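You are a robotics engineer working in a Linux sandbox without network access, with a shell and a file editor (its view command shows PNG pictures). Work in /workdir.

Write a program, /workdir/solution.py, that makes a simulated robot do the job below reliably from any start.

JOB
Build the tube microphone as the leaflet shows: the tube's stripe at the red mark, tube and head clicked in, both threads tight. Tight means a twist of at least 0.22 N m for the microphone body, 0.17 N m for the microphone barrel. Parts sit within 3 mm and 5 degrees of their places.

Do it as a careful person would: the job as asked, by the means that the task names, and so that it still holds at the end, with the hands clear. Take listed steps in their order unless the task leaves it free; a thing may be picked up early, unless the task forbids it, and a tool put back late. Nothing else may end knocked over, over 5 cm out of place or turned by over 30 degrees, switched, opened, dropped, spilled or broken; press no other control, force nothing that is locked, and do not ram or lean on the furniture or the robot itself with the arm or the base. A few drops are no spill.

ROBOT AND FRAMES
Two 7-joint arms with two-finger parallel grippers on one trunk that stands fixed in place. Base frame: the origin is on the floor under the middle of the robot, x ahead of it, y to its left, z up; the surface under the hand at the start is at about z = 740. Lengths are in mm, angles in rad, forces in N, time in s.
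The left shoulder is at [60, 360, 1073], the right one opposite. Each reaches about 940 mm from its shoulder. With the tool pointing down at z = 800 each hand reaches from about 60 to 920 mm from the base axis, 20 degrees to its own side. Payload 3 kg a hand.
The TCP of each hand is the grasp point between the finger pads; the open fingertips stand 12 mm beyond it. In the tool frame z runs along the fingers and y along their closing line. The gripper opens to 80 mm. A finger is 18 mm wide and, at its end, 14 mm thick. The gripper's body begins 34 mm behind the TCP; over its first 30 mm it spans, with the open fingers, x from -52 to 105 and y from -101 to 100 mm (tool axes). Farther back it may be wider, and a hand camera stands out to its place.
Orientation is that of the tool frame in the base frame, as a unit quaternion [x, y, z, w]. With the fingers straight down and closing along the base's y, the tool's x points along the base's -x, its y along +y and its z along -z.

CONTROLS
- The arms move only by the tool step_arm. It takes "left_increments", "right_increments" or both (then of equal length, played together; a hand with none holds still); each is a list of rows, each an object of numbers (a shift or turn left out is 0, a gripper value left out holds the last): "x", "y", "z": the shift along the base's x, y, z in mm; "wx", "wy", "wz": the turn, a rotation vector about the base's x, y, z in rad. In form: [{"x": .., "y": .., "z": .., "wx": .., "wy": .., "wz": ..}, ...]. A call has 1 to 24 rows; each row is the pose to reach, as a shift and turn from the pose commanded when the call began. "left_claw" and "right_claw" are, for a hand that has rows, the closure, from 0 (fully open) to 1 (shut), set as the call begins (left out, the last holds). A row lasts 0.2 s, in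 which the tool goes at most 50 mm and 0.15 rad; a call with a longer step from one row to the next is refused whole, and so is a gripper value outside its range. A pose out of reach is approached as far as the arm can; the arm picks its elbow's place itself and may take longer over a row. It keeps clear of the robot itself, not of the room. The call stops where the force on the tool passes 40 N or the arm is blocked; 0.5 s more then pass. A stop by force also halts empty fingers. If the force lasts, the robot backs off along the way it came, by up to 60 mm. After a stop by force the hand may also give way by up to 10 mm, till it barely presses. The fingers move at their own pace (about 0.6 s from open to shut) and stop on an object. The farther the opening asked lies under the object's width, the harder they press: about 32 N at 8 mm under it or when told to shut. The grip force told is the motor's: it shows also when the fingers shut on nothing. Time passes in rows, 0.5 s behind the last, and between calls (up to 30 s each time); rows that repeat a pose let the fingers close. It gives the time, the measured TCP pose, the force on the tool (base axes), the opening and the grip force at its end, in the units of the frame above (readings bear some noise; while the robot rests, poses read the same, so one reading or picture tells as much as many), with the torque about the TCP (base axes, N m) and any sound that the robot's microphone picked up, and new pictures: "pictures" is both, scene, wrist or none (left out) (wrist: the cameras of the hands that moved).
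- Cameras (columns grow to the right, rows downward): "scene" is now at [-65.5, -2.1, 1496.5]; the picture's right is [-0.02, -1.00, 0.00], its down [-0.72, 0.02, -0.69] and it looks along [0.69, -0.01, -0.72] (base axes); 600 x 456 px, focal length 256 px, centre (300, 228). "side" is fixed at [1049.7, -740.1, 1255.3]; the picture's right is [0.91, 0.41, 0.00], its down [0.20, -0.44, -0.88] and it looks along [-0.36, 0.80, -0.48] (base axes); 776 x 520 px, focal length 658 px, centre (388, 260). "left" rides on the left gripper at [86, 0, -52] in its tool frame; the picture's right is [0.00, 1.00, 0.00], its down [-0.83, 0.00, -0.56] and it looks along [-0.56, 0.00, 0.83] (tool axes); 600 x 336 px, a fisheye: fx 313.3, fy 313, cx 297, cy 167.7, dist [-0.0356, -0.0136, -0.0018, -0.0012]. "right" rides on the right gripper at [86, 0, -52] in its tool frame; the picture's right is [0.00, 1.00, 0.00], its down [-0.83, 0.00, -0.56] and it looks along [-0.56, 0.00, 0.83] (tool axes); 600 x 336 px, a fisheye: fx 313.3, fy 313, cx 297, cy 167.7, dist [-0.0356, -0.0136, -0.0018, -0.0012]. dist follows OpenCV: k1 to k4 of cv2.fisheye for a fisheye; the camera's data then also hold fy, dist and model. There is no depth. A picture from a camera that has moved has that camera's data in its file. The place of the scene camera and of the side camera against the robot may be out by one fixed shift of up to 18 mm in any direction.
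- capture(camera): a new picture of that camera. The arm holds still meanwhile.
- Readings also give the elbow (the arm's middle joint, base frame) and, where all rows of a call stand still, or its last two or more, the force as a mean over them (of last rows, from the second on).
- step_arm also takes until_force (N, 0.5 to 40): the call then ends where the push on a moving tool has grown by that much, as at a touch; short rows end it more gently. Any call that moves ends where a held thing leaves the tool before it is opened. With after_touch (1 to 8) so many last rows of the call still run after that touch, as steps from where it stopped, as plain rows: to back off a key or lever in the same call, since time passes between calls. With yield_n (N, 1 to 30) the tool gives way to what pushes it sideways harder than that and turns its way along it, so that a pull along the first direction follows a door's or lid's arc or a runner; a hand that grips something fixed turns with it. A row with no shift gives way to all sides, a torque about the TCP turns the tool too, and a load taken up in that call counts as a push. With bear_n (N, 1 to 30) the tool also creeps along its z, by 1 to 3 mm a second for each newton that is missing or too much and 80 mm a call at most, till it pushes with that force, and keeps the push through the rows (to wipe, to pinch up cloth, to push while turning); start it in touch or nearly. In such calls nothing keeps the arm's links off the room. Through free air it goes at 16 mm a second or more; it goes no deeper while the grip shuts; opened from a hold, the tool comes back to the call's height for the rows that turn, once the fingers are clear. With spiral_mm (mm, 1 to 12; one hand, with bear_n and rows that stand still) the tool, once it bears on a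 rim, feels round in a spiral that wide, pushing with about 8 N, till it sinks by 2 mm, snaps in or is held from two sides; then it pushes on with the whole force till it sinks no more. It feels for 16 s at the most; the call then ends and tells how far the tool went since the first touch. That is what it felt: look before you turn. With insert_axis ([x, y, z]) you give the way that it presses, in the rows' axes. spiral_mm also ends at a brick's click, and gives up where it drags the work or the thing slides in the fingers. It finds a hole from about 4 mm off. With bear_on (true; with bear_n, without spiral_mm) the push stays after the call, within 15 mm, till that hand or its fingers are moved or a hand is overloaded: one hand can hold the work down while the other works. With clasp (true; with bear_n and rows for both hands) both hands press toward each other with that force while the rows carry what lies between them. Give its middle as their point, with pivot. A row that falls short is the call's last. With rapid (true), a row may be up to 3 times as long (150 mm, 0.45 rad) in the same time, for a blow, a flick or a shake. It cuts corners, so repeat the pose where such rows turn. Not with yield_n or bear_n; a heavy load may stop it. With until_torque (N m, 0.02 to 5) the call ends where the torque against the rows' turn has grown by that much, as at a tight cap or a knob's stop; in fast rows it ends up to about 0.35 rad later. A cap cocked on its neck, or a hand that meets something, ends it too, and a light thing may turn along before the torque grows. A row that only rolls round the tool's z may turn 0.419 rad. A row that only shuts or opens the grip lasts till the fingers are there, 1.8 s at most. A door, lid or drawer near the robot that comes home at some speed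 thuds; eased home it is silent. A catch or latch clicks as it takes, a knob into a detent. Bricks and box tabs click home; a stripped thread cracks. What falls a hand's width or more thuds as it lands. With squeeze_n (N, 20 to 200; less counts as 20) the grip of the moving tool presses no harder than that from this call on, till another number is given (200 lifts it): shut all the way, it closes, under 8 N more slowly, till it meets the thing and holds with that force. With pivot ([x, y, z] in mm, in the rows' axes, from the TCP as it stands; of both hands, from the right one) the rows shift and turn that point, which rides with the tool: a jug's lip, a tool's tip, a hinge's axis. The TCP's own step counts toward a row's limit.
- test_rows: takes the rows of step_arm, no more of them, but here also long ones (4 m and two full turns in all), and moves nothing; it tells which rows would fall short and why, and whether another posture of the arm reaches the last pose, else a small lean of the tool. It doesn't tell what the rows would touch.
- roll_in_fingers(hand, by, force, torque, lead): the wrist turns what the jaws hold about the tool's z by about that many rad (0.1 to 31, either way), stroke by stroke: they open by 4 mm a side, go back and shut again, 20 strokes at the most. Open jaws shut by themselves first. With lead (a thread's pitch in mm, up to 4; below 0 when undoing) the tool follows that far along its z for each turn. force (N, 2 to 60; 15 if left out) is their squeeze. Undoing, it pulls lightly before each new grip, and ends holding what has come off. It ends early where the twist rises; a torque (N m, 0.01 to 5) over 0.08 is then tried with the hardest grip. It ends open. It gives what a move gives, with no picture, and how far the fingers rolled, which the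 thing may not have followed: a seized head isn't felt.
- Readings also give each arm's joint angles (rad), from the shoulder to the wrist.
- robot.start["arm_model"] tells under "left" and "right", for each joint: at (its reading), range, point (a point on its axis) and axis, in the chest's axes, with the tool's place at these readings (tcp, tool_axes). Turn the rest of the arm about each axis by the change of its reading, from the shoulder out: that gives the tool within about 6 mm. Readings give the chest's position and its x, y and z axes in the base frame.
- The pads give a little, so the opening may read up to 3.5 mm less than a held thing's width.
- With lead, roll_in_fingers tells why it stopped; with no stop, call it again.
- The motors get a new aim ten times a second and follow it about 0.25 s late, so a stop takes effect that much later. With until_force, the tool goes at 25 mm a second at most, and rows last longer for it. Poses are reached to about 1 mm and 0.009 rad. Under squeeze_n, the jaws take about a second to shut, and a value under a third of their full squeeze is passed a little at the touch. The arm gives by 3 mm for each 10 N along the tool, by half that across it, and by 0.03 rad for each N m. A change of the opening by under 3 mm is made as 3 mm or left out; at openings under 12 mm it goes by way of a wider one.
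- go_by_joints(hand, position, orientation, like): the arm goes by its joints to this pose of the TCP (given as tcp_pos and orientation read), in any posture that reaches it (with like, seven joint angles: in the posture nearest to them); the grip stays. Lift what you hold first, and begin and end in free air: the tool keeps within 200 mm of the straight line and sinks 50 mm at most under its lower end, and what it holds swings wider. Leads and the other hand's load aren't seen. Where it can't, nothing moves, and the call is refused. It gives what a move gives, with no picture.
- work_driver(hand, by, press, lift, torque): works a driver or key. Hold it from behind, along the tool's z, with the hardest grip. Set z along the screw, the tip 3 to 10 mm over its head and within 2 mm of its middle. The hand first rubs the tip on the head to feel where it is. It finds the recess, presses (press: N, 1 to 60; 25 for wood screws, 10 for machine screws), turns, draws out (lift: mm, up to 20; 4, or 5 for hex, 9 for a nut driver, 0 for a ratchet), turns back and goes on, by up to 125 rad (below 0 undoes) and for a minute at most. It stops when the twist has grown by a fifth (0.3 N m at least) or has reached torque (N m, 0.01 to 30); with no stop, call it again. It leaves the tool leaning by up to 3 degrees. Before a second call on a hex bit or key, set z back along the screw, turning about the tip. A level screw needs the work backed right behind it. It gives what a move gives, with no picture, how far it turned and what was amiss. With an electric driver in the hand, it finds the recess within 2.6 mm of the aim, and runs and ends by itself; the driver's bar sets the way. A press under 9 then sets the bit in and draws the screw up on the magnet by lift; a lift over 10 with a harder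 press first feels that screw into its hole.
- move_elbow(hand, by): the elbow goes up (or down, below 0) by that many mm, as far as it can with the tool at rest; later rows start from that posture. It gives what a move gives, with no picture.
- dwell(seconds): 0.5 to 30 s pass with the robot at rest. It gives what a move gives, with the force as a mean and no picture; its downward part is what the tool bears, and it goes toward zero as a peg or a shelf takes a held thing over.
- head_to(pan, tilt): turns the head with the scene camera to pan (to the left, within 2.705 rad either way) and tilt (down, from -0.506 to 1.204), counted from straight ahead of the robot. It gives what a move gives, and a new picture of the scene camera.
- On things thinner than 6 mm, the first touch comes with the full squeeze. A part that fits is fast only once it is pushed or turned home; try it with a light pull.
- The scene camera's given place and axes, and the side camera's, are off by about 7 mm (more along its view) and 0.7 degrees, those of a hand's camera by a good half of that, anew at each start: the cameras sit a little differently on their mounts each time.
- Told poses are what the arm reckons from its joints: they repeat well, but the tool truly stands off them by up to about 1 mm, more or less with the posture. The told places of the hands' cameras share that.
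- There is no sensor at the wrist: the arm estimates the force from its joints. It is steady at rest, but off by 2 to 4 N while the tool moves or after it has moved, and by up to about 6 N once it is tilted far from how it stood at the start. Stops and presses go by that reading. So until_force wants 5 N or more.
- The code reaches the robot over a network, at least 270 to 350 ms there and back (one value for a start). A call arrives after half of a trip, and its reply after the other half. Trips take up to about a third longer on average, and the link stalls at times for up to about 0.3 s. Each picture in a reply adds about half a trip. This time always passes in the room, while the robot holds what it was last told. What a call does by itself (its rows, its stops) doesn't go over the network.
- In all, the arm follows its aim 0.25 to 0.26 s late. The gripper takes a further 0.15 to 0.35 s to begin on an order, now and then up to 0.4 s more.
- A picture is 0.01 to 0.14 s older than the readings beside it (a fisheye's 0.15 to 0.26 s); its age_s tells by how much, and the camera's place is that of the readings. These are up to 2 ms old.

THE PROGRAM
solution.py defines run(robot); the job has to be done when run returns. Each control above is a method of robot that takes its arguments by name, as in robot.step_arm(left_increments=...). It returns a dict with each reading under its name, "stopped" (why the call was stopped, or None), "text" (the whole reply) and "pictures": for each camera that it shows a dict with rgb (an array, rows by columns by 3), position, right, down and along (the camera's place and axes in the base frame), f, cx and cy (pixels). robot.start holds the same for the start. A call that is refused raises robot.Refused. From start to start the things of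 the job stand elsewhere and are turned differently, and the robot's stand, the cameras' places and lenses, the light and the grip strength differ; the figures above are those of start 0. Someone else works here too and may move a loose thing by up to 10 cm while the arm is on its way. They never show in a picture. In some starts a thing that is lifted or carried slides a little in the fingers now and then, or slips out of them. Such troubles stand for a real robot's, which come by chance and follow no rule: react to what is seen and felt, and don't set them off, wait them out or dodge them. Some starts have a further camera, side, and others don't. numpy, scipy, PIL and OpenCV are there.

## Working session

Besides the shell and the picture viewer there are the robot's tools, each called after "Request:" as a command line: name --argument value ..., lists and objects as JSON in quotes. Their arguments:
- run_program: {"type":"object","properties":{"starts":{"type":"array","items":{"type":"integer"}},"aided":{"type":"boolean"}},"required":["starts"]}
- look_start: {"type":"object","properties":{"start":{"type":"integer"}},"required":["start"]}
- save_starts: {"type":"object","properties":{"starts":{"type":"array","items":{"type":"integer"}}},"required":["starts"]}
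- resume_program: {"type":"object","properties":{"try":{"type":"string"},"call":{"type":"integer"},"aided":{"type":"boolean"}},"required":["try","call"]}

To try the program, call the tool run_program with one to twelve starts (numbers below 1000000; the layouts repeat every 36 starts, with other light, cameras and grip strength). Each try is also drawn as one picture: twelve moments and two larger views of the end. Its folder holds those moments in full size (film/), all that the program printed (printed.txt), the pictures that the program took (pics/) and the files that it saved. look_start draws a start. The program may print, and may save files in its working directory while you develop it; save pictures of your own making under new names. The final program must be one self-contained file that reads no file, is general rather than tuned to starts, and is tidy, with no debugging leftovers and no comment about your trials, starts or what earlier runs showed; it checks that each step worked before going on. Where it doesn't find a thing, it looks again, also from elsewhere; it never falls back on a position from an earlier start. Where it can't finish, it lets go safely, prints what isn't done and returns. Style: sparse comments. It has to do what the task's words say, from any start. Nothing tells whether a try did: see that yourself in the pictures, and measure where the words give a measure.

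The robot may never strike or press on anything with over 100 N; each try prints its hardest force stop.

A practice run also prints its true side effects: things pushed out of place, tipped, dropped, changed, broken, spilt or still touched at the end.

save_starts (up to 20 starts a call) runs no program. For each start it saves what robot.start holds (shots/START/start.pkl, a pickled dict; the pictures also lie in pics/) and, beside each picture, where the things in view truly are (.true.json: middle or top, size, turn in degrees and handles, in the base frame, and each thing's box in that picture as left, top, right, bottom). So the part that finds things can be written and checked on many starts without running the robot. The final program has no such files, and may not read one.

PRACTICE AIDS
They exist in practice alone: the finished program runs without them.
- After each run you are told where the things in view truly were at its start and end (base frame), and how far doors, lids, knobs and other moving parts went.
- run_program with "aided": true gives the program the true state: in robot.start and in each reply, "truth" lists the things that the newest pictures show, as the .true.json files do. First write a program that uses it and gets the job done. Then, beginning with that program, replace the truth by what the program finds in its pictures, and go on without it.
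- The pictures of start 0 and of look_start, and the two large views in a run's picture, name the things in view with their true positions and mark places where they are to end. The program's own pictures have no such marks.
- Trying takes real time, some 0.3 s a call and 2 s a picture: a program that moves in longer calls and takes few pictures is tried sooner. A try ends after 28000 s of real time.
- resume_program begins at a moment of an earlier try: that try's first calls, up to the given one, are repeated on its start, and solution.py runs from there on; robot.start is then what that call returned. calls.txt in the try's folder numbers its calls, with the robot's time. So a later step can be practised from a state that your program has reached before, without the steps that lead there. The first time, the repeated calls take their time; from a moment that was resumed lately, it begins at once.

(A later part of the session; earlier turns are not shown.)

```bash
cd /workdir/dev; cat a_head.py b_solids.py c_fit.py d_parts.py
```

```text
"""Builds the tube microphone. Lengths are in mm, angles in rad, poses are 4x4 matrices."""
import re
from collections import namedtuple
from functools import cached_property

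import cv2
import numpy as np
from scipy.spatial.transform import Rotation

TABLE = 740.0
HANDS = ("left", "right")
OTHER = {"left": "right", "right": "left"}
X, Y, Z = np.eye(3)


class Trouble(Exception):
    """A step did not work."""


class FootMoved(Trouble):
    pass


# ---------------------------------------------------------------- geometry

def unit(v):
    return v / np.linalg.norm(v, axis=-1, keepdims=True)


def turn(vector):
    return Rotation.from_rotvec(np.array(vector, float)).as_matrix()


def rotvec(matrix):
    return Rotation.from_matrix(matrix).as_rotvec()


def pose(place=(0, 0, 0), axes=np.eye(3)):
    T = np.eye(4)
    T[:3, :3], T[:3, 3] = axes, place
    return T


def shift(x=0.0, y=0.0, z=0.0):
    return pose((x, y, z))


def spin(axis, angle):
    return pose(axes=turn(axis * angle))


def inv(T):
    return np.linalg.inv(T)


def put(T, points):
    return np.asarray(points, float) @ T[:3, :3].T + T[:3, 3]


def moved(T, by):
    return shift(*by) @ T


def bearing(v):
    return np.arctan2(v[1], v[0])


def wrap(angle):
    return (angle + np.pi) % (2 * np.pi) - np.pi


def between(a, b):
    return np.arccos(np.clip(np.dot(unit(a), unit(b)), -1, 1))


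def gap(A, B):
    return np.linalg.norm(A[:3, 3] - B[:3, 3])


def blend(A, B, share):
    return pose(A[:3, 3] + share * (B[:3, 3] - A[:3, 3]), turn(share * rotvec(B[:3, :3] @ A[:3, :3].T)) @ A[:3, :3])


def line(a, b, step):
    count = max(2, int(np.ceil(np.linalg.norm(np.subtract(b, a)) / step)) + 1)
    return np.linspace(a, b, count)


# ---------------------------------------------------------------- solids
# Each gives its distance to points, and its outline from an eye as points with tangents.

def join(pieces):
    pieces = list(pieces) or [(np.zeros((0, 3)), np.zeros((0, 3)))]
    return tuple(np.concatenate(column) for column in zip(*pieces))


def circle(radius, height, step):
    a = np.linspace(0, 2 * np.pi, max(8, int(2 * np.pi * radius / step)), endpoint=False)
    c, s = np.cos(a), np.sin(a)
    return np.c_[radius * c, radius * s, np.full(len(a), height)], np.c_[-s, c, 0 * a]


def stroke(a, b, step):
    ends = line(a, b, step)
    points = (ends[1:] + ends[:-1]) / 2
    return points, np.tile(unit(ends[-1] - ends[0]), (len(points), 1))


class Cone:
    def __init__(self, low, high, radius, top=None, bore=0.0, rims=(0, 1), clear=False):
        self.low, self.high, self.bore, self.rims, self.clear = low, high, bore, rims, clear
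        self.radii = (radius, radius if top is None else top)

    def distance(self, p):
        r, z = np.hypot(p[..., 0], p[..., 1]), p[..., 2]
        side = r - np.interp(z, (self.low, self.high), self.radii)
        if self.bore:
            side = np.maximum(side, self.bore - r)
        ends = np.maximum(self.low - z, z - self.high)
        return np.minimum(np.maximum(side, ends), 0) + np.hypot(np.maximum(side, 0), np.maximum(ends, 0))

    def outline(self, eye, step):
        heights = (self.low, self.high)
        pieces = [circle(r, heights[i], step) for i in self.rims for r in (self.radii[i], self.bore) if r]
        slope = (self.radii[1] - self.radii[0]) / (self.high - self.low)
        cosine = (self.radii[0] + slope * (eye[2] - self.low)) / max(np.hypot(*eye[:2]), 1e-6)
        if abs(cosine) < 1:
            for a in bearing(eye) + np.arccos(cosine) * np.array([-1, 1]):
                ends = [(r * np.cos(a), r * np.sin(a), z) for r, z in zip(self.radii, heights)]
                pieces.append(stroke(*ends, step))
        return join(pieces)


class Ball:
    clear = False

    def __init__(self, height, radius):
        self.centre, self.radius = Z * height, radius

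    def distance(self, p):
        return np.linalg.norm(p - self.centre, axis=-1) - self.radius

    def outline(self, eye, step):
        ray = eye - self.centre
        back = self.radius ** 2 / np.linalg.norm(ray)
        across = unit(np.cross(ray, (0.31, 0.77, 0.56)))
        axes = np.c_[across, np.cross(unit(ray), across), unit(ray)]
        points, tangents = circle(np.sqrt(max(self.radius ** 2 - back ** 2, 1)), back, step)
        return points @ axes.T + self.centre, tangents @ axes.T


class Dome(Ball):
    def outline(self, eye, step):
        points, tangents = super().outline(eye, step)
        upper = points[:, 2] > self.centre[2]
        return points[upper], tangents[upper]


class Box:
    clear = False

    def __init__(self, xs, ys, zs):
        self.ends = np.array([xs, ys, zs], float)

    def distance(self, p):
        out = np.maximum(self.ends[:, 0] - p, p - self.ends[:, 1])
        return np.minimum(out.max(-1), 0) + np.linalg.norm(np.maximum(out, 0), axis=-1)

    def outline(self, eye, step):
        corner = lambda k: [self.ends[i, k >> i & 1] for i in range(3)]
        return join(stroke(corner(k), corner(k | 1 << i), step)
                    for k in range(8) for i in range(3) if not k >> i & 1)


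class Placed:
    """A solid at a pose."""

    def __init__(self, T, solid):
        self.T, self.back, self.solid, self.clear = T, inv(T), solid, solid.clear

    def distance(self, p):
        return self.solid.distance(put(self.back, p))

    def outline(self, eye, step):
        points, tangents = self.solid.outline(put(self.back, eye), step)
        return put(self.T, points), tangents @ self.T[:3, :3].T


class Plain(Placed):
    """A solid at a pose that shows no edges to rely on."""

    def outline(self, eye, step):
        return join([])


class Drawing:
    """Lines and circles on a face."""
    clear = True

    def __init__(self, lines=(), circles=()):
        self.lines, self.circles = lines, circles

    def distance(self, p):
        return np.full(p.shape[:-1], np.inf)

    def outline(self, eye, step):
        pieces = [stroke(a, b, step) for corners in self.lines for a, b in zip(corners, corners[1:])]
        for x, y, z, radius in self.circles:
            points, tangents = circle(radius, z, step)
            pieces.append((points + (x, y, 0), tangents))
        return join(pieces)


class Group:
    clear = False

    def __init__(self, *solids):
        self.solids = solids

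    def distance(self, p):
        return np.min([s.distance(p) for s in self.solids], axis=0)

    def hides(self, p):
        return sum((s.distance(p) < -0.15 for s in self.solids if not s.clear), np.zeros(p.shape[:-1], bool))

    def outline(self, eye, step):
        return join(s.outline(eye, step) for s in self.solids)


def painted(colour, solid):
    solid.colour = colour
    return solid


def rectangle(xs, ys, z):
    return [(xs[i], ys[j], z) for i, j in ((0, 0), (1, 0), (1, 1), (0, 1), (0, 0))]


def seen(points, eye, things):
    """Which points no thing, given as (pose, shape), hides from the eye."""
    rays = eye - points
    reach = np.r_[np.geomspace(0.4, 8, 9), np.arange(11, 60, 3.5), np.arange(60, 260, 7)]
    reach = np.minimum(reach, np.linalg.norm(rays, axis=1, keepdims=True) - 20)
    probes = points[:, None] + unit(rays)[:, None] * reach[..., None]
    free = np.ones(len(points), bool)
    for T, shape in things:
        free[free] = ~shape.hides(put(inv(T), probes[free])).any(1)
    return free


# ---------------------------------------------------------------- pictures

class View:
    """A picture with its camera. `mount` corrects the camera's told pose."""

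    def __init__(self, picture, mount=np.eye(4)):
        self.picture, self.mount = picture, mount
        u, _, vt = np.linalg.svd(np.c_[picture["right"], picture["down"], picture["along"]])
        self.told = pose(picture["position"], u @ vt)
        self.size = picture["rgb"].shape[1::-1]
        self.logs = cv2.GaussianBlur(np.log(picture["rgb"].astype(np.float32) + 12), (0, 0), 0.7)
        self.blockers = []

    @property
    def T(self):
        return self.told @ self.mount

    @property
    def eye(self):
        return self.T[:3, 3]

    @cached_property
    def edges(self):
        """Strength of the edges across eight directions."""
        du, dv = (cv2.Sobel(cv2.GaussianBlur(self.logs, (0, 0), 0.7), -1, *order) / 8 for order in ((1, 0), (0, 1)))
        across = [contrast(du * np.float32(np.cos(a)) + dv * np.float32(np.sin(a))) for a in np.arange(8) * np.pi / 8]
        return np.array([cv2.GaussianBlur(np.sqrt(np.clip(c, 0.01, 0.12)), (0, 0), 0.9) for c in across])

    def pixels(self, c):
        p = self.picture
        r = np.hypot(c[..., 0], c[..., 1]) + 1e-9
        a = np.minimum(np.arctan2(r, c[..., 2]), 1.4)
        k = p.get("dist", ())
        scale = (np.tan(a) if p.get("model") != "fisheye" else
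                 a * (1 + a ** 2 * np.polyval(k[::-1], a ** 2))) / r
        return np.stack([p["f"] * scale * c[..., 0] + p["cx"],
                         p.get("fy", p["f"]) * scale * c[..., 1] + p["cy"]], -1)

    def project(self, points):
        return self.pixels(put(inv(self.T), points))

    def within(self, uv, margin=3):
        centre = np.array(self.size) / 2
        return (abs(uv - centre) < centre - margin).all(-1) & (np.linalg.norm(uv - centre, axis=-1) < 310 - margin)


def sample(image, uv):
    shape = uv.shape[:-1]
    flat = uv.reshape(-1, 2).astype(np.float32)
    grid = np.resize(flat, (len(flat) // 1024 + 1, 1024, 2))
    values = cv2.remap(image, grid, None, cv2.INTER_LINEAR)
    return values.reshape(grid.size // 2, -1)[:len(flat)].reshape(shape + image.shape[2:])


def contrast(change):
    """Strength of a step in log colour, with hue weighted over brightness."""
    grey = change.mean(-1, keepdims=True)
    return np.sqrt(grey[..., 0] ** 2 + 3 * ((change - grey) ** 2).sum(-1))


def visible_outline(view, shape, T, others=()):
    """Points of the shape's outline in its own frame, and their normals in the picture."""
    step = max(1.2, 3.5 * gap(view.T, T) / view.picture["f"])
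    points, tangents = shape.outline(put(inv(T), view.eye), step)
    world = put(T, points)
    uv = view.project(world)
    along = view.project(put(T, points + 0.1 * tangents)) - uv
    keep = view.within(uv, 6)
    keep[keep] = seen(world[keep], view.eye, [(T, shape), *others, *view.blockers])
    return points[keep], unit(along[keep] + 1e-12) @ [[0, 1], [-1, 0]]


def nearest_edges(view, uv, normals, reach):
    """Pixels of the best edge along each normal, with weights."""
    offsets = np.arange(-reach - 1, reach + 1.01, 0.5)
    across = uv[:, None] + normals[:, None] * offsets[:, None]
    sideways = (normals @ [[0, -1], [1, 0]])[:, None]
    profile = sum(sample(view.logs, across + k * sideways) for k in (-1.5, 0, 1.5)) / 3
    strength = contrast(profile[:, 2:] - profile[:, :-2])
    left, mid, right = strength[:, :-2], strength[:, 1:-1], strength[:, 2:]
    offsets = offsets[2:-2]
    merit = np.sqrt(mid) * (mid >= left) * (mid > right) * np.exp(-(offsets / reach) ** 2)
    pick = np.arange(len(uv)), merit.argmax(1)
    bend = np.minimum(left[pick] + right[pick] - 2 * mid[pick], -1e-6)
    offset = offsets[pick[1]] + np.clip((left[pick] - right[pick]) / bend / 4, -0.25, 0.25)
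    weight = np.clip((mid[pick] - 0.02) / 0.06, 0, 1) * (merit[pick] > 0)
    return uv + normals * offset[:, None], weight


def nudge(d):
    return pose(d[:3], turn(d[3:]))


def edge_terms(view, shape, T, frame, reach, others):
    """Edge misfits, their weights, and their slopes by a nudge of the thing (in `frame`) and of the camera."""
    points, normals = visible_outline(view, shape, T, others)
    if len(points) == 0:
        return np.zeros(0), np.zeros(0), np.zeros((0, 6)), np.zeros((0, 6))
    world = put(T, points)
    c = put(inv(view.T), world)
    uv = view.pixels(c)
    found, weight = nearest_edges(view, uv, normals, reach)
    misfit = ((found - uv) * normals).sum(1)
    slope = np.stack([((view.pixels(c + 0.01 * e) - uv) * normals).sum(1) / 0.01 for e in (X, Y, Z)], 1)
    local = slope @ view.T[:3, :3].T @ frame[:3, :3]
    weight = weight / (1 + (misfit / (0.3 * reach)) ** 2) ** 2
    return misfit, weight, np.c_[local, np.cross(put(inv(frame), world), local)], -np.c_[slope, np.cross(c, slope)]


def lock_on(shape, T, views, spread, frame, others):
    """Of many nudges, drawn ever nearer to the best so far, the one that lays the outline most on edges."""
    outlines = []
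    for view in views:
        points, normals = visible_outline(view, shape, T, others)
        uv = view.project(put(T, points))
        slopes = np.stack([view.project(put(frame @ nudge(0.01 * step) @ inv(frame) @ T, points)) - uv
                           for step in np.diag(spread)]) / 0.01
        outlines.append((view, uv, slopes, np.round(bearing(normals.T) * 8 / np.pi).astype(int) % 8))
    count = max(sum(len(uv) for _, uv, *_ in outlines), 1)
    random, best = np.random.default_rng(0), np.zeros((1, 6))
    for scale, keep in ((0.9, 30), (0.3, 12), (0.15, 5), (0.07, 2), (0.03, 1)):
        trials = np.vstack([best, random.choice(best, 700) + random.normal(0, scale, (700, 6))])
        scores = -0.001 * (trials ** 2).sum(1)
        for view, uv, slopes, directions in outlines:
            u, v = np.clip(uv + np.tensordot(trials, slopes, 1) + 0.5, 0, np.subtract(view.size, 1)).astype(int).T
            scores += view.edges[directions[:, None], v, u].sum(0) / count
        best = trials[np.argsort(-scores)[:keep]]
    return best[0]


def fit(shape, T, views, freedom, frame=None, others=()):
    """Fits a pose to the edges. `freedom` gives the spread of three shifts and three turns in `frame`.

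    Returns the pose and the share of the outline that lies on edges.
    """
    spread, frame = np.array(freedom, float), shift(*T[:3, 3]) if frame is None else frame
    local, total = inv(frame) @ T, lock_on(shape, T, views, spread, frame, others)
    frame = frame @ nudge(total * spread)
    for reach in (4, 3, 2, 2):
        misfit, weight, slopes, _ = join(edge_terms(v, shape, frame @ local, frame, reach, others) for v in views)
        if len(misfit) < 12:
            return T, 0.0
        J = slopes * spread
        trust = weight / (0.7 * reach) ** 2
        d = np.linalg.solve(J.T * trust @ J + np.eye(6), J.T @ (trust * misfit) - total)
        total, frame = total + d, frame @ nudge(d * spread)
    return frame @ local, np.mean((abs(misfit) < 1) * (weight > 0.1))


def calibrate(sightings, reaches=(8, 8, 6, 4, 3, 2, 2, 2)):
    """Fits one camera's mount together with things given as [shape, pose, freedom, views]."""
    views = [v for *_, group in sightings for v in group]
    spread = np.concatenate([[4, 4, 4, 0.008, 0.008, 0.008]] + [s[2] for s in sightings])
    total = np.zeros(len(spread))
    for reach in reaches:
        H, g = np.eye(len(spread)), -total
        for k, (shape, T, _, group) in enumerate(sightings):
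            misfit, weight, own, camera = join(edge_terms(v, shape, T, shift(*T[:3, 3]), reach, ()) for v in group)
            J = np.zeros((len(misfit), len(spread)))
            J[:, :6], J[:, 6 * k + 6:6 * k + 12] = camera, own
            J *= spread
            trust = weight / (0.7 * reach) ** 2
            H, g = H + J.T * trust @ J, g + J.T @ (trust * misfit)
        d = np.linalg.solve(H, g)
        total = total + d
        steps = (d * spread).reshape(-1, 6)
        mount = views[0].mount @ nudge(steps[0])
        for view in views:
            view.mount = mount
        for sighting, step in zip(sightings, steps[1:]):
            frame = shift(*sighting[1][:3, 3])
            sighting[1] = frame @ nudge(step) @ inv(frame) @ sighting[1]
    return mount



# ---------------------------------------------------------------- the parts
# Each has z along its axis as built.

STUD, SLOT = shift(-30, 0, 19), shift(52.3, 0, 38)
BOARD = shift(y=-96) @ spin(X, -np.pi / 6)
PIN_HOLES = [(8.75 * np.cos(a), 8.75 * np.sin(a), 48, 1.5) for a in (np.arange(8) + 0.5) * np.pi / 4]
SHAPES = {
    "foot": Group(painted("black", Box((-85, 85), (-55, 55), (0, 16))),
                  painted("black", Plain(np.eye(4), Box((-80, 80), (-50, 50), (0, 19)))),
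                  painted("steel", Placed(STUD, Cone(0, 25, 5, rims=(1,)))),
                  painted("steel", Placed(SLOT, Box((-9, 9), (-13, 13), (-19, 0)))),
                  Placed(SLOT, Drawing([rectangle((-3, 3), (-7.2, 7.2), 0)]))),
    "washer": Group(painted("black", Cone(0, 14, 21.5)), Drawing(circles=[(0, 0, 14, 5.5)])),
    "body": Group(Cone(0, 26, 26), painted("brass", Cone(26, 32, 22.5, rims=(0,))), painted("white", Cone(32, 48, 20)),
                  Drawing([rectangle((11.4, 20), (-1.4, 1.4), 48)], PIN_HOLES)),
    "tube": Group(Cone(-14, 0, 3.6, rims=(0,)), painted("brown", Cone(0, 16, 16.4)),
                  Cone(16, 44, 13.4, rims=(), clear=True), painted("steel", Plain(np.eye(4), Cone(16, 46, 10))),
                  Plain(np.eye(4), Ball(44, 14)), Dome(46, 10.9)),
    "ring": Group(painted("red", Cone(0, 12, 19.5, bore=13.5))),
    "barrel": Group(Cone(0, 4, 26.2, bore=22.5), painted("white", Cone(4, 82, 26.2, rims=(1,))),
                    Cone(82, 86, 26.2, rims=(1,)), painted("white", Cone(86, 94.5, 26.2, 23.5, rims=())),
                    Cone(94.5, 99, 23.5, 13, rims=()), Cone(99, 104, 12.1), Drawing(circles=[(0, 0, 104, 6.3)])),
    "head": Group(painted("steel", Ball(0, 24.6)), Cone(-5.2, 5.2, 25), painted("steel", Cone(-36.4, -21, 11.6)),
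                  painted("brass", Cone(-46.4, -36.4, 5.9, rims=(0,)))),
    "shield": Group(painted("black", Placed(shift(z=180) @ spin(Y, np.pi / 2),
                                            Group(Cone(-5.2, 5.2, 39.7, bore=35), Cone(-1, 1, 35, rims=())))),
                    painted("black", Box((-6, 6), (-6, 6), (92, 125))), Cone(20, 140, 3.2, rims=()),
                    painted("steel", Box((-9, 9), (-9, 9), (18, 20))), Box((-2, 2), (-6, 6), (0, 18))),
    "rack": Group(painted("wood", Box((-85, 85), (-25, 25), (0, 20))),
                  painted("steel", Box((-71, -53), (-9, 9), (20, 22))),
                  Drawing(circles=[(0, 0, 20, 6), (62, 0, 20, 9.5)])),
    "leaflet": Group(painted("white", Placed(BOARD, Box((-210, 210), (0, 4), (0, 304)))),
                     Plain(shift(y=97) @ spin(X, 0.155), Box((-210, 210), (-8, 0), (0, 266)))),
}
EXTENT = {"foot": 105, "washer": 26, "body": 56, "tube": 62, "ring": 24, "barrel": 110, "head": 52, "shield": 225,
          "rack": 92, "leaflet": 340}
ROUND = ("washer", "body", "tube", "ring", "barrel", "head")
MIDDLE = {"tube": 8, "barrel": 48, "body": 24}
SLACK = {"leaflet": 10, "shield": 12}


def lying(height, degrees):
    return shift(z=height) @ spin(Y, np.radians(degrees))


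UPRIGHT = np.eye(4)
# The ways a thing can rest on the table, the usual one first.
RESTS = {"leaflet": [UPRIGHT], "rack": [UPRIGHT], "foot": [UPRIGHT], "ring": [UPRIGHT], "barrel": [lying(26, 90), UPRIGHT],
         "body": [UPRIGHT, lying(26, 90)], "tube": [lying(18, 96)], "head": [lying(25, tilt) for tilt in (90, 66, 125, 160)],
         "washer": [UPRIGHT], "shield": [lying(6, 90)]}


def bulk(name):
    """Small balls that line a part."""
    span = np.arange(-220, 221, 10)
    points = np.stack(np.meshgrid(span, span, span + 5), -1).reshape(-1, 3)
    points = points[abs(SHAPES[name].distance(points) + 3) < 5]
    return np.c_[points, np.full(len(points), 5)]


BULK = {name: bulk(name) for name in (*ROUND, "foot", "shield")}
```

```bash
cd /workdir/dev; cat e_find.py f_arm.py g_rig.py
```

```text
# ---------------------------------------------------------------- finding things by their colours

# Middle and spread of brightness, redness and blueness, as logarithms against the lit mat.
COLOURS = {
    "mat": ((-0.2, 0.0, 0.02), (0.6, 0.07, 0.08)),
    "black": ((-0.7, 0.22, 0.06), (0.45, 0.08, 0.09)),
    "steel": ((-0.1, 0.2, 0.14), (0.75, 0.11, 0.12)),
    "white": ((0.35, 0.24, 0.2), (0.45, 0.09, 0.13)),
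    "brass": ((-0.2, 0.33, -0.25), (0.6, 0.14, 0.2)),
    "brown": ((-0.5, 0.47, -0.02), (0.5, 0.15, 0.1)),
    "red": ((-0.4, 1.0, -0.02), (0.7, 0.33, 0.2)),
    "wood": ((0.1, 0.38, -0.07), (0.45, 0.09, 0.09)),
}
TONES = np.array([[1 / 3, 1, 0.073], [1 / 3, -1, -0.927], [1 / 3, 0, 1.073]], np.float32)
CELL = 4.0


def mat_colour(views):
    logs = np.concatenate([view.logs.reshape(-1, 3) for view in views])
    green = logs @ (-1, 2, -1)
    return np.median(logs[green > np.percentile(green, 70)], axis=0)


def likeness(view, colour):
    middle, spread = np.array(COLOURS[colour], np.float32)
    misfit = ((((view.logs - view.cast) @ TONES - middle) / spread) ** 2).sum(-1)
    return 1 / (1 + (misfit / 2.2) ** 2)


def light_at(view, place):
    """The mat's colour in the light around this place."""
    tones = (sample(view.logs, view.project(circle(45, TABLE, 2)[0] + (*place[:2], 0))) - view.cast) @ TONES
    green = np.linalg.norm(tones[:, 1:], axis=1) < 0.12
    return view.cast + (min(np.median(tones[green, 0]) + 0.2, 0) if green.sum() > 10 else 0)


def uncovered(view, things):
    """A picture that is 1 where neither the things nor the hand are seen."""
    mask = view.within(np.indices(view.size).T).astype(np.float32).copy()
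    for T, shape in [*things, *view.blockers]:
        for solid in shape.solids:
            points = put(inv(view.T) @ T, solid.outline(put(inv(T), view.eye), 6)[0])
            points = points[points[:, 2] > 5]
            if len(points) > 2:
                cv2.fillConvexPoly(mask, cv2.convexHull(view.pixels(points).round().astype(np.int32)), 0)
    return mask


def stencil(name, rest):
    """Points by colour on the top of a resting thing, and on the mat around it."""
    step = EXTENT[name] / 22
    span = np.arange(-26, 27) * step
    ys = span[span < -20] if name == "leaflet" else span  # the leaflet hides what is behind it
    grid = np.stack(np.meshgrid(span, ys, np.arange(rest[2, 3] + EXTENT[name], 0, -step / 2), indexing="ij"), -1)
    distances = np.array([solid.distance(put(inv(rest), grid)) for solid in SHAPES[name].solids])
    inside = distances.min(0) < step / 4
    covered = inside.any(2).astype(np.uint8)
    i, j = np.nonzero(covered)
    k = inside.argmax(2)[i, j]
    colours = np.array([getattr(solid, "colour", "") for solid in SHAPES[name].solids])[distances[:, i, j, k].argmin(0)]
    marks = {colour: grid[i, j, k][colours == colour] for colour in sorted(set(colours) - {""})}
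    away = cv2.distanceTransform(1 - covered, cv2.DIST_L2, 5) * step
    marks["mat"] = grid[:, :, -1][abs(away - 6 - step) <= step / 2]
    random = np.random.default_rng(0)
    return {colour: random.permutation(points)[:40] for colour, points in marks.items()}


class Search:
    """Looks for one thing in some views, leaving out what the others cover."""

    def __init__(self, name, views, others):
        self.name, self.views, self.others = name, views, others
        self.masks, self.pictures = [uncovered(view, others) for view in views], {}

    def presence(self, colour, points):
        if colour not in self.pictures:
            self.pictures[colour] = [np.dstack([likeness(view, colour) * mask, mask])
                                     for view, mask in zip(self.views, self.masks)]
        total = sum(sample(picture, view.project(points)) for view, picture in zip(self.views, self.pictures[colour]))
        return (total[..., 0] + (0.12 if colour == "mat" else 0.01)) / (total[..., 1] + 0.2)

    def match(self, T):
        """How well the colours agree with the thing resting at this pose."""
        base = shift(*T[:2, 3], TABLE)
        marks = {colour: put(base, points) for colour, points in stencil(self.name, inv(base) @ T).items()}
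        if len(self.views) == 1:
            marks = {colour: points[seen(points + 2 * Z, self.views[0].eye, [(T, SHAPES[self.name])])]
                     for colour, points in marks.items()}
        shares = [self.presence(colour, points).mean() for colour, points in marks.items() if len(points)]
        return np.prod(shares) ** (1 / len(shares))

    def guesses(self, rest, low, high):
        margin = int(1.25 * EXTENT[self.name] / CELL) + 1
        xs, ys = (np.arange(a - margin * CELL, b + margin * CELL, CELL) for a, b in zip(low, high))
        ground = np.stack(np.meshgrid(xs, ys, [TABLE], indexing="ij"), -1)[:, :, 0]
        nx, ny, storey = len(xs) - 2 * margin, len(ys) - 2 * margin, max(6, EXTENT[self.name] / 14)
        headings = np.linspace(0, 2 * np.pi, 1 if self.name in ROUND and rest[2, 2] > 0.99 else 48, endpoint=False)
        marks, scores = stencil(self.name, rest), np.ones((len(headings), nx, ny), np.float32)
        for colour, points in marks.items():
            levels = np.round(points[:, 2] / storey)
            layers = {level: self.presence(colour, ground + level * storey * Z) for level in set(levels)}
            for score, heading in zip(scores, headings):
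                cells = np.round(put(spin(Z, heading), points)[:, :2] / CELL).astype(int).clip(-margin, margin) + margin
                score *= sum(layers[level][i:i + nx, j:j + ny] for (i, j), level in zip(cells, levels)) / len(points)
        for _ in range(4):
            k, i, j = np.unravel_index(scores.argmax(), scores.shape)
            place = shift(xs[i + margin], ys[j + margin], TABLE)
            yield scores[k, i, j] ** (1 / len(marks)), place @ spin(Z, headings[k]) @ rest
            scores[abs(wrap(headings - headings[k])) < 0.7, max(i - 7, 0):i + 8, max(j - 7, 0):j + 8] = 0

    def pivot(self, T):
        return pose(put(T, MIDDLE.get(self.name, 0) * Z), turn(Z * bearing(T[:, 2])))

    def settle(self, T):
        """The pose near T that fits the edges, and its quality."""
        rise, tilt = (0.01, 1e-4) if T[2, 2] > 0.99 else (0.7, 0.25 if self.name == "head" else 0.01)
        T, share = fit(SHAPES[self.name], T, self.views, (4, 4, rise, 1e-4, tilt, 0.15), self.pivot(T), self.others)
        match = self.match(T)
        return T, np.sqrt(match * share * (share if len(self.views) == 1 else match))  # close up, edges tell more

    def best(self, low=(280, -680), high=(1020, 680)):
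        guesses = sorted((guess for rest in RESTS[self.name] for guess in self.guesses(rest, low, high)),
                         key=lambda guess: -guess[0])
        results = [self.settle(T) for score, T in guesses[:6] if score > 0.75 * guesses[0][0]]
        for count in (12, 2):
            T = max(results, key=lambda result: result[1])[0]
            swings = np.linspace(0, 2 * np.pi, count if T[2, 2] < 0.99 else 1, endpoint=False)
            results += [self.settle(self.pivot(T) @ spin(Z, swing) @ inv(self.pivot(T)) @ T) for swing in swings]
        return max(results, key=lambda result: result[1])


# ---------------------------------------------------------------- the cameras' mounts

def pads(opening):
    corners = np.array([(9, 2, 9), (9, 9.4, 9.1), (9, 9.5, -5.2), (-9, 8.9, -5.7), (-9, 0.5, -5.7), (-9, 0.5, 0.8)])
    corners[:, 1] += opening / 2
    return Group(Drawing([corners, corners * (1, -1, 1)]))


def rough_mount(views):
    """The shift of a hand's camera that lays the outline of the dark finger pads on the pictures."""
    points, tangents = pads(views[0].opening).outline(None, 1.5)
    shifts = np.stack(np.meshgrid(*[np.arange(-12, 12.1, 0.75)] * 3), -1).reshape(-1, 1, 3)
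    ahead, along = (views[0].pixels(put(inv(CAMERA), p)) for p in (points, points + 0.1 * tangents))
    inward = unit(along - ahead) @ [[0, 1], [-1, 0]] * np.sign(points[:, 1:2])
    uv = views[0].pixels(put(inv(CAMERA), points) - shifts)
    grey = np.mean([view.logs.mean(-1) for view in views], axis=0)
    steps = sample(grey, uv - 2 * inward) - sample(grey, uv + 2 * inward)
    return pose(shifts[np.clip(steps, -0.3, 0.6).mean(1).argmax(), 0])


def find_mount(views, things=()):
    """Sets the mount of a hand's camera from its open pads, and from upright things given as (pose, shape)."""
    bare = [View(view.picture, rough_mount(views) if not things else view.mount) for view in views[:2]]
    sightings = [[pads(view.opening), view.tool, [0.01] * 3 + [1e-4] * 3, [same]] for view, same in zip(views, bare)]
    sightings += [[shape, T, (5, 5, 0.01, 1e-4, 1e-4, 0.1), views] for T, shape in things]
    mount = calibrate(sightings, (5, 4, 3, 2, 2))
    for view in views:
        view.mount = mount
    return mount

# ---------------------------------------------------------------- the arms

LINKS = np.array([(0, 0, 0), (0, 0, 0), (0, 0, 316), (82.5, 0, 0), (-82.5, 0, 384), (0, 0, 0), (-88, 0, 107)])
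CAMERA = pose((86.3, 0, -51.3), turn(Y * -0.597) @ turn(Z * np.pi / 2))
DOWN = spin(Y, np.pi)
STRETCH = 0.55  # the elbow is straight a little under this angle

# Balls (link, x, y, z, radius) that cover the right arm with room to spare; the left one is its mirror image.
ARM_BALLS = np.array([
    (2, 0, 0, -150, 80), (2, 30, 0, -50, 85), (3, 0, 35, 0, 78), (3, 0, -35, 0, 78), (3, -82, 0, 85, 78),
    (4, 0, 0, -230, 74), (4, 0, 45, -170, 68), (4, 0, 80, -115, 55), (4, 0, 80, -60, 58), (4, 0, 75, 0, 68),
    (5, 0, 0, 0, 64), (5, -44, 0, 0, 60), (5, -88, 0, -45, 56), (5, -88, 0, 0, 56), (5, -88, 0, 45, 55),
    (6, 0, 0, -28, 54), (6, 0, 62, -26, 40), (6, 0, -62, -26, 40)])


def lattice(xs, ys, zs, radius):
    return np.array([(x, y, z, radius) for x in xs for y in ys for z in zs], float)


PALM_BALLS = np.vstack([
    lattice((-20, 0, 20), np.linspace(-94, 94, 11), (-42,), 9),
    lattice((-14, 14), np.linspace(-86, 86, 7), (-64, -88), 19),
    lattice((-47,), (-13, 13), (-41, -67), 6),
    lattice((80, 96), (-9, 9), (-52, -72), 10), lattice((55,), (0,), (-80,), 12)])
OUTER_BALLS = np.vstack([lattice((0,), np.linspace(-80, 80, 5), (-66,), 32), [(88, 0, -64, 24), (-32, 0, -56, 22)]])
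FINGER = np.vstack([lattice((-6, 6), (3, 11), (9, -3), 3), lattice((-4, 4), (14,), (-15,), 7),
                    lattice((-4, 4), (19,), (-27,), 8)])


def hand_balls(opening):
    finger = FINGER + (0, opening / 2, 0, 0)
    return np.vstack([PALM_BALLS, finger, finger * (1, -1, 1, 1)])


def hand_solid(opening):
    half = opening / 2
    fingers = [Box((-11, 11), sorted((s * (half - 1), s * (half + thick))), zs)
               for s in (-1, 1) for thick, zs in ((16, (-12, 14)), (28, (-36, -10)))]
    return Group(Box((-30, 30), (-102, 102), (-100, -34)), *fingers)


class Arm:
    """Kinematics, for many postures at once."""

    def __init__(self, name, start):
        model = start["arm_model"][name]
        self.name, self.side = name, 1 if name == "left" else -1
        self.shoulder = np.add(start["chest position"], model["point"][0])
        self.low, self.high = np.array(model["range"]).T
        self.low[3], self.middle = STRETCH, (self.low[6] + self.high[6]) / 2
        self.axes = np.array([-self.side * Z, Y] * 3 + [-self.side * Z])

    def frames(self, Q):
        """The frames of the seven links and of the tool."""
        Q = np.reshape(Q, (-1, 7))
        steps = np.tile(np.eye(4), (len(Q), 8, 1, 1))
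        steps[:, :7, :3, :3] = turn((Q[..., None] * self.axes).reshape(-1, 3)).reshape(-1, 7, 3, 3)
        steps[:, :, :3, 3] = np.vstack([self.shoulder, LINKS[1:], 100 * Z])
        for k in range(1, 8):
            steps[:, k] = steps[:, k - 1] @ steps[:, k]
        return steps

    def tool(self, q):
        return self.frames(q)[0, 7]

    def solve(self, goals, Q, rounds):
        """Moves the postures to the goals by least joint motion, as the robot does. Also tells which got there."""
        Q = np.array(Q, float).reshape(-1, 7)
        goals = np.broadcast_to(goals, (len(Q), 4, 4))
        todo = np.arange(len(Q))
        for _ in range(rounds + 1):
            F = self.frames(Q[todo])
            tip = F[:, 7, :3, 3]
            error = np.c_[(goals[todo, :3, 3] - tip) / 300, rotvec(goals[todo, :3, :3] @ F[:, 7, :3, :3].mT)]
            off = np.linalg.norm(error, axis=1) > 1e-3
            todo, F, tip, error = todo[off], F[off], tip[off], error[off]
            if not len(todo):
                break
            axes = np.einsum("nkij,kj->nki", F[:, :7, :3, :3], self.axes)
            JT = np.concatenate([np.cross(axes, tip[:, None] - F[:, :7, :3, 3]) / 300, axes], 2)
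            step = (JT @ np.linalg.solve(JT.mT @ JT + 3e-4 * np.eye(6), error[..., None]))[..., 0]
            Q[todo] += step / np.maximum(1, abs(step).max(1, keepdims=True) / 0.5)
            Q[:, :6] = np.clip(Q[:, :6], self.low[:6], self.high[:6])
        reached = np.ones(len(Q), bool)
        reached[todo] = False
        return Q, reached

    def postures(self, goals):
        """Postures with the elbow up, out and in that reach the goals, and the goal that each reaches."""
        swings = np.array([0.0, 0.6, 1.1, 1.5, -0.5, -0.9])
        offset = goals[:, :3, 3] - 207 * goals[:, :3, 2] - self.shoulder
        near = np.flatnonzero(np.linalg.norm(offset, axis=1) < 810)
        index, swing = np.repeat(near, len(swings)), np.tile(swings, len(near))
        if not len(index):
            return np.zeros((0, 7)), index
        Q = np.tile([0, 0.4, 0, 2.0, 0, 0.9, 0], (len(index), 1))
        Q[:, 0] = -self.side * bearing(offset[index].T) - 0.75 * swing
        Q[:, 1:6] += np.c_[0.6 * swing ** 2, swing, 0 * swing, -swing, 0.3 * swing ** 2]
        twist = self.frames(Q)[:, 7, :3, :3].mT @ goals[index, :3, :3]
        Q[:, 6] = -self.side * np.arctan2(twist[:, 1, 0] - twist[:, 0, 1], twist[:, 0, 0] + twist[:, 1, 1])
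        Q, reached = self.solve(goals[index], Q, 20)
        Q[:, 6] = self.middle + wrap(Q[:, 6] - self.middle)
        return Q[reached], index[reached]

    def ease(self, Q):
        return np.minimum(Q - self.low, self.high - Q).min(-1)

    def balls(self, Q, in_hand):
        """Centres and radii of the arm's balls, followed by the ones given in the tool frame."""
        F = self.frames(Q)
        link = F[:, ARM_BALLS[:, 0].astype(int)]
        local = ARM_BALLS[:, 1:4] * (1, -self.side, 1)
        arm = np.einsum("nkij,kj->nki", link[..., :3, :3], local) + link[..., :3, 3]
        hand = in_hand[:, :3] @ F[:, 7, :3, :3].mT + F[:, 7, None, :3, 3]
        return np.concatenate([arm, hand], 1), np.r_[ARM_BALLS[:, 4], in_hand[:, 3]]


# ---------------------------------------------------------------- planning and moving

TRUNK = Box((-300, 150), (-460, 460), (0, 1150))
SELF = (ARM_BALLS[:, 0] == 4) & (ARM_BALLS[:, 3] < -50)


class Rig:
    """The robot with what it knows of the table."""

    def __init__(self, robot):
        self.robot, self.reading = robot, dict(robot.start)
        self.arms = {hand: Arm(hand, robot.start) for hand in HANDS}
        self.mounts = {hand: np.eye(4) for hand in HANDS}
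        self.bias = {hand: np.zeros(3) for hand in HANDS}
        self.at = {hand: self.told(hand) for hand in HANDS}
        self.casts = dict.fromkeys(HANDS)
        self.things, self.fences = {}, []
        self.held = {}  # hand: (part, its pose in the tool frame)
        self.widths, self.snapped = {}, False

    def call(self, control, **arguments):
        try:
            reply = getattr(self.robot, control)(**arguments)
        except self.robot.Refused as refusal:
            raise Trouble(f"{control} was refused: {refusal}") from None
        self.reading.update(reply)
        self.snapped |= bool(re.search("heard:.*(snap|click)", reply["text"]))
        return reply

    def told(self, hand):
        axes = Rotation.from_quat(self.reading[f"{hand}_orientation"]).as_matrix()
        return pose(self.reading[f"{hand}_tcp_pos"] + self.bias[hand], axes)

    def joints(self, hand):
        return np.array(self.reading[f"{hand}_joint angles"])

    def opening(self, hand):
        return self.reading[f"{hand}_grip_width"]

    def look(self, hand):
        view = View(self.call("capture", camera=hand)["pictures"][hand], self.mounts[hand])
        self.at[hand] = view.tool = view.told @ inv(CAMERA)
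        self.bias[hand] = view.tool[:3, 3] - self.reading[f"{hand}_tcp_pos"]
        view.hand, view.opening, view.cast = hand, self.opening(hand), self.casts[hand]
        view.blockers = [(view.tool, hand_solid(view.opening))]
        return view

    def clearance(self, hand, Q, opening, load=None, floor=TABLE, skip=(), partner=None):
        """Least distance of the arm, the hand and its load from everything else, for each posture."""
        in_hand = hand_balls(opening)
        n, palm, fingers = np.cumsum([len(ARM_BALLS), len(PALM_BALLS), 2 * len(FINGER)])
        if load:
            name, grip = load
            in_hand = np.vstack([in_hand, np.c_[put(grip, BULK[name][:, :3]), BULK[name][:, 3]]])
        centres, radii = self.arms[hand].balls(Q, in_hand)
        radii[n:palm] += 2
        room = centres[..., 2] - radii - floor
        room[:, palm:] += 1
        room[:, fingers:] += 10

        other, things = OTHER[hand], dict(self.things)
        if other in self.held and other not in skip:
            things[self.held[other][0]] = self.at[other] @ self.held[other][1]
        for name, T in things.items():
            if name not in skip:
                near = np.linalg.norm(centres - T[:3, 3], axis=-1) - radii < EXTENT[name] + 30
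                found = SHAPES[name].distance(put(inv(T), centres[near])) - SLACK.get(name, 0)
                room[near] = np.minimum(room[near], found - np.broadcast_to(radii, near.shape)[near])
        for box in self.fences:
            room = np.minimum(room, box.distance(centres) - radii)

        if other not in skip:
            others, sizes = self.arms[other].balls(self.joints(other) if partner is None else partner, OUTER_BALLS)
            for centre, size in zip(others[0], sizes):
                if (abs(centre - centres[:, :n]).max(-1) < 330).any():
                    room = np.minimum(room, np.linalg.norm(centres - centre, axis=-1) - radii - size)
        room[:, 9:] = np.minimum(room[:, 9:], TRUNK.distance(centres[:, 9:]) - radii[9:])
        for k in np.flatnonzero(SELF):
            own = np.linalg.norm(centres[:, n:] - centres[:, k, None], axis=-1) - radii[n:] - radii[k]
            room[:, n:] = np.minimum(room[:, n:], own)
        return room.min(1)

    def plan(self, hand, paths, opening, load=None, from_here=False, **options):
        """Rates straight-line paths of the tool, and gives the best posture to begin each in."""
        arm, paths = self.arms[hand], np.array(paths)
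        first, index = arm.postures(paths[:, 0])
        if from_here:
            first, index = np.tile(self.joints(hand), (len(paths), 1)), np.arange(len(paths))
        Q, ease, room = first, np.full(len(first), 0.4), np.full(len(first), 20.0)
        for k in range(paths.shape[1]):
            if len(Q):
                Q, reached = arm.solve(paths[index, k], Q, 8)
                ease = np.minimum(ease, arm.ease(Q))
                keep = reached & (ease > 0.06)
                if keep.any():
                    room[keep] = np.minimum(room[keep], self.clearance(hand, Q[keep], opening, load, **options))
                keep &= room > 0
                first, index, Q, ease, room = (a[keep] for a in (first, index, Q, ease, room))
        merit = (np.sqrt(ease / 0.4) + np.sqrt(room / 20) - 0.1 * abs(first[:, 4])
                 - 0.03 * abs(first - self.joints(hand)).max(1))
        scores, postures = np.full(len(paths), -np.inf), np.zeros((len(paths), 7))
        order = np.argsort(merit)
        scores[index[order]], postures[index[order]] = merit[order], first[order]
        return scores, postures

    def lifts(self, hand, q, room):
        """Postures higher and higher over q, that keep off things and off the end of the arm's reach."""
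        arm, chain = self.arms[hand], [q]
        ways = np.vstack([(0, 0, 50), circle(20, 45, 15)[0], circle(45, 35, 35)[0]])
        while len(chain) < 10 and arm.tool(chain[-1])[2, 3] < 1130:
            Q, reached = arm.solve(np.array([moved(arm.tool(chain[-1]), way) for way in ways]), [chain[-1]] * len(ways), 10)
            least = np.min([room(Q + share * (chain[-1] - Q)) for share in (0, 0.25, 0.5, 0.75)], axis=0)
            good = reached & (arm.ease(Q) > 0.03) & (least > min(room(chain[-1])[0] - 2, 3))
            if not good.any():
                break
            chain.append(Q[np.argmax(np.where(good, np.minimum(room(Q), 22) + 0.2 * ways[:, 2], -np.inf))])
        return chain

    def route(self, hand, goal):
        """Postures that lead to the goal clear of everything, as low as may be."""
        arm = self.arms[hand]
        room = lambda Q: self.clearance(hand, Q, self.opening(hand), self.held.get(hand), TABLE + 30)
        free = lambda a, b: room(line(a, b, 0.03)).min() > min(room([a, b]).min() - 2, 15)
        ups, downs = (self.lifts(hand, end, room) for end in (self.joints(hand), goal))
        pairs = sorted(np.ndindex(len(ups), len(downs)), key=lambda pair: sum(pair) + max(pair))
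        stops = next((ups[:i + 1] + downs[j::-1] for i, j in pairs
                      if room([ups[i], downs[j]]).min() > 8 and free(ups[i], downs[j])), None)
        random = np.random.default_rng(0)
        for _ in range(200 if stops is None else 0):
            via = np.clip((ups[-1] + downs[-1]) / 2 + random.normal(0, 0.5, 7), arm.low + 0.1, arm.high - 0.1)
            if room(via)[0] > 20 and free(ups[-1], via) and free(via, downs[-1]):
                stops = [*ups, via, *downs[::-1]]
                break
        if stops is None:
            raise Trouble(f"there is no clear way for the {hand} arm")
        for k in range(len(stops) - 2, 0, -1):
            if between(*np.diff([arm.tool(q)[:3, 3] for q in stops[k - 1:k + 2]], axis=0) + 1e-6) < 0.1 and free(*stops[k - 1:k + 2:2]):
                del stops[k]
        return stops[1:]

    def swing(self, hand, goal):
        """Moves the joints evenly to a posture."""
        hops = int(np.ceil((abs(goal - self.joints(hand)) / ([0.9] * 6 + [2.5]) - 0.01).max()))
        for q in np.linspace(self.joints(hand), goal, hops + 1)[1:]:
            T = self.arms[hand].tool(q)
            reply = self.call("go_by_joints", hand=hand, position=T[:3, 3].tolist(), like=q.tolist(),
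                              orientation=Rotation.from_matrix(T[:3, :3]).as_quat().tolist())
            self.at[hand] = self.told(hand)
            if reply["stopped"]:
                raise Trouble(reply["stopped"])
            self.check_grip(hand)

    def check_grip(self, hand):
        if hand in self.held and self.opening(hand) < self.widths[hand] - 2.5:
            raise Trouble(f"the {self.held.pop(hand)[0]} has slipped out of the fingers")

    def travel(self, hand, goal):
        for stop in self.route(hand, goal):
            self.swing(hand, stop)

    def go(self, hand, paths, costs=0.0, **options):
        """Travels to the beginning of the best of these paths, and tells which it is."""
        scores, postures = self.plan(hand, paths, self.opening(hand), self.held.get(hand), **options)
        best = np.argmax(scores - costs)
        if scores[best] == -np.inf:
            raise Trouble(f"the {hand} arm can't get there")
        self.travel(hand, postures[best])
        return best

    def step(self, hand, goal, speed=120, rest=0, **options):
        """One straight move of the tool."""
        here = self.at[hand]
        way = np.r_[goal[:3, 3] - here[:3, 3], rotvec(goal[:3, :3] @ here[:3, :3].T)]
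        count = max(np.linalg.norm(way[:3]) / (0.2 * speed), np.linalg.norm(way[3:]) / 0.12, 1)
        count = min(int(np.ceil(count)), 24 - rest)
        rows = [dict(zip(("x", "y", "z", "wx", "wy", "wz"), (way * min(1, (k + 1) / count)).tolist()))
                for k in range(count + rest)]
        reply = self.call("step_arm", **{f"{hand}_increments": rows}, **options)
        self.at[hand] = self.told(hand) if reply["stopped"] or "bear_n" in options else goal
        self.check_grip(hand)
        return reply

    def glide(self, hand, goal, speed=120):
        """Moves the tool in a straight line through free air."""
        for _ in range(3):
            stopped = self.step(hand, goal, speed)["stopped"]
            if stopped:
                raise Trouble(stopped)
            if gap(self.told(hand), goal) < 3:
                return
            self.at[hand] = self.told(hand)
        raise Trouble(f"the {hand} arm fell short")

    def jaws(self, hand, opening):
        if abs(self.opening(hand) - opening) > 1:
            self.step(hand, self.at[hand], rest=2, **{f"{hand}_claw": float(np.clip(1 - opening / 80, 0, 1))})

    def park(self, hand):
        side = self.arms[hand].side
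        spot = shift(400, 520 * side, 1130)
        if gap(self.at[hand], spot) > 20:
            self.go(hand, [[spot @ spin(Z, side * yaw) @ DOWN] for yaw in (0.4, -1.2, -2.4)])
```

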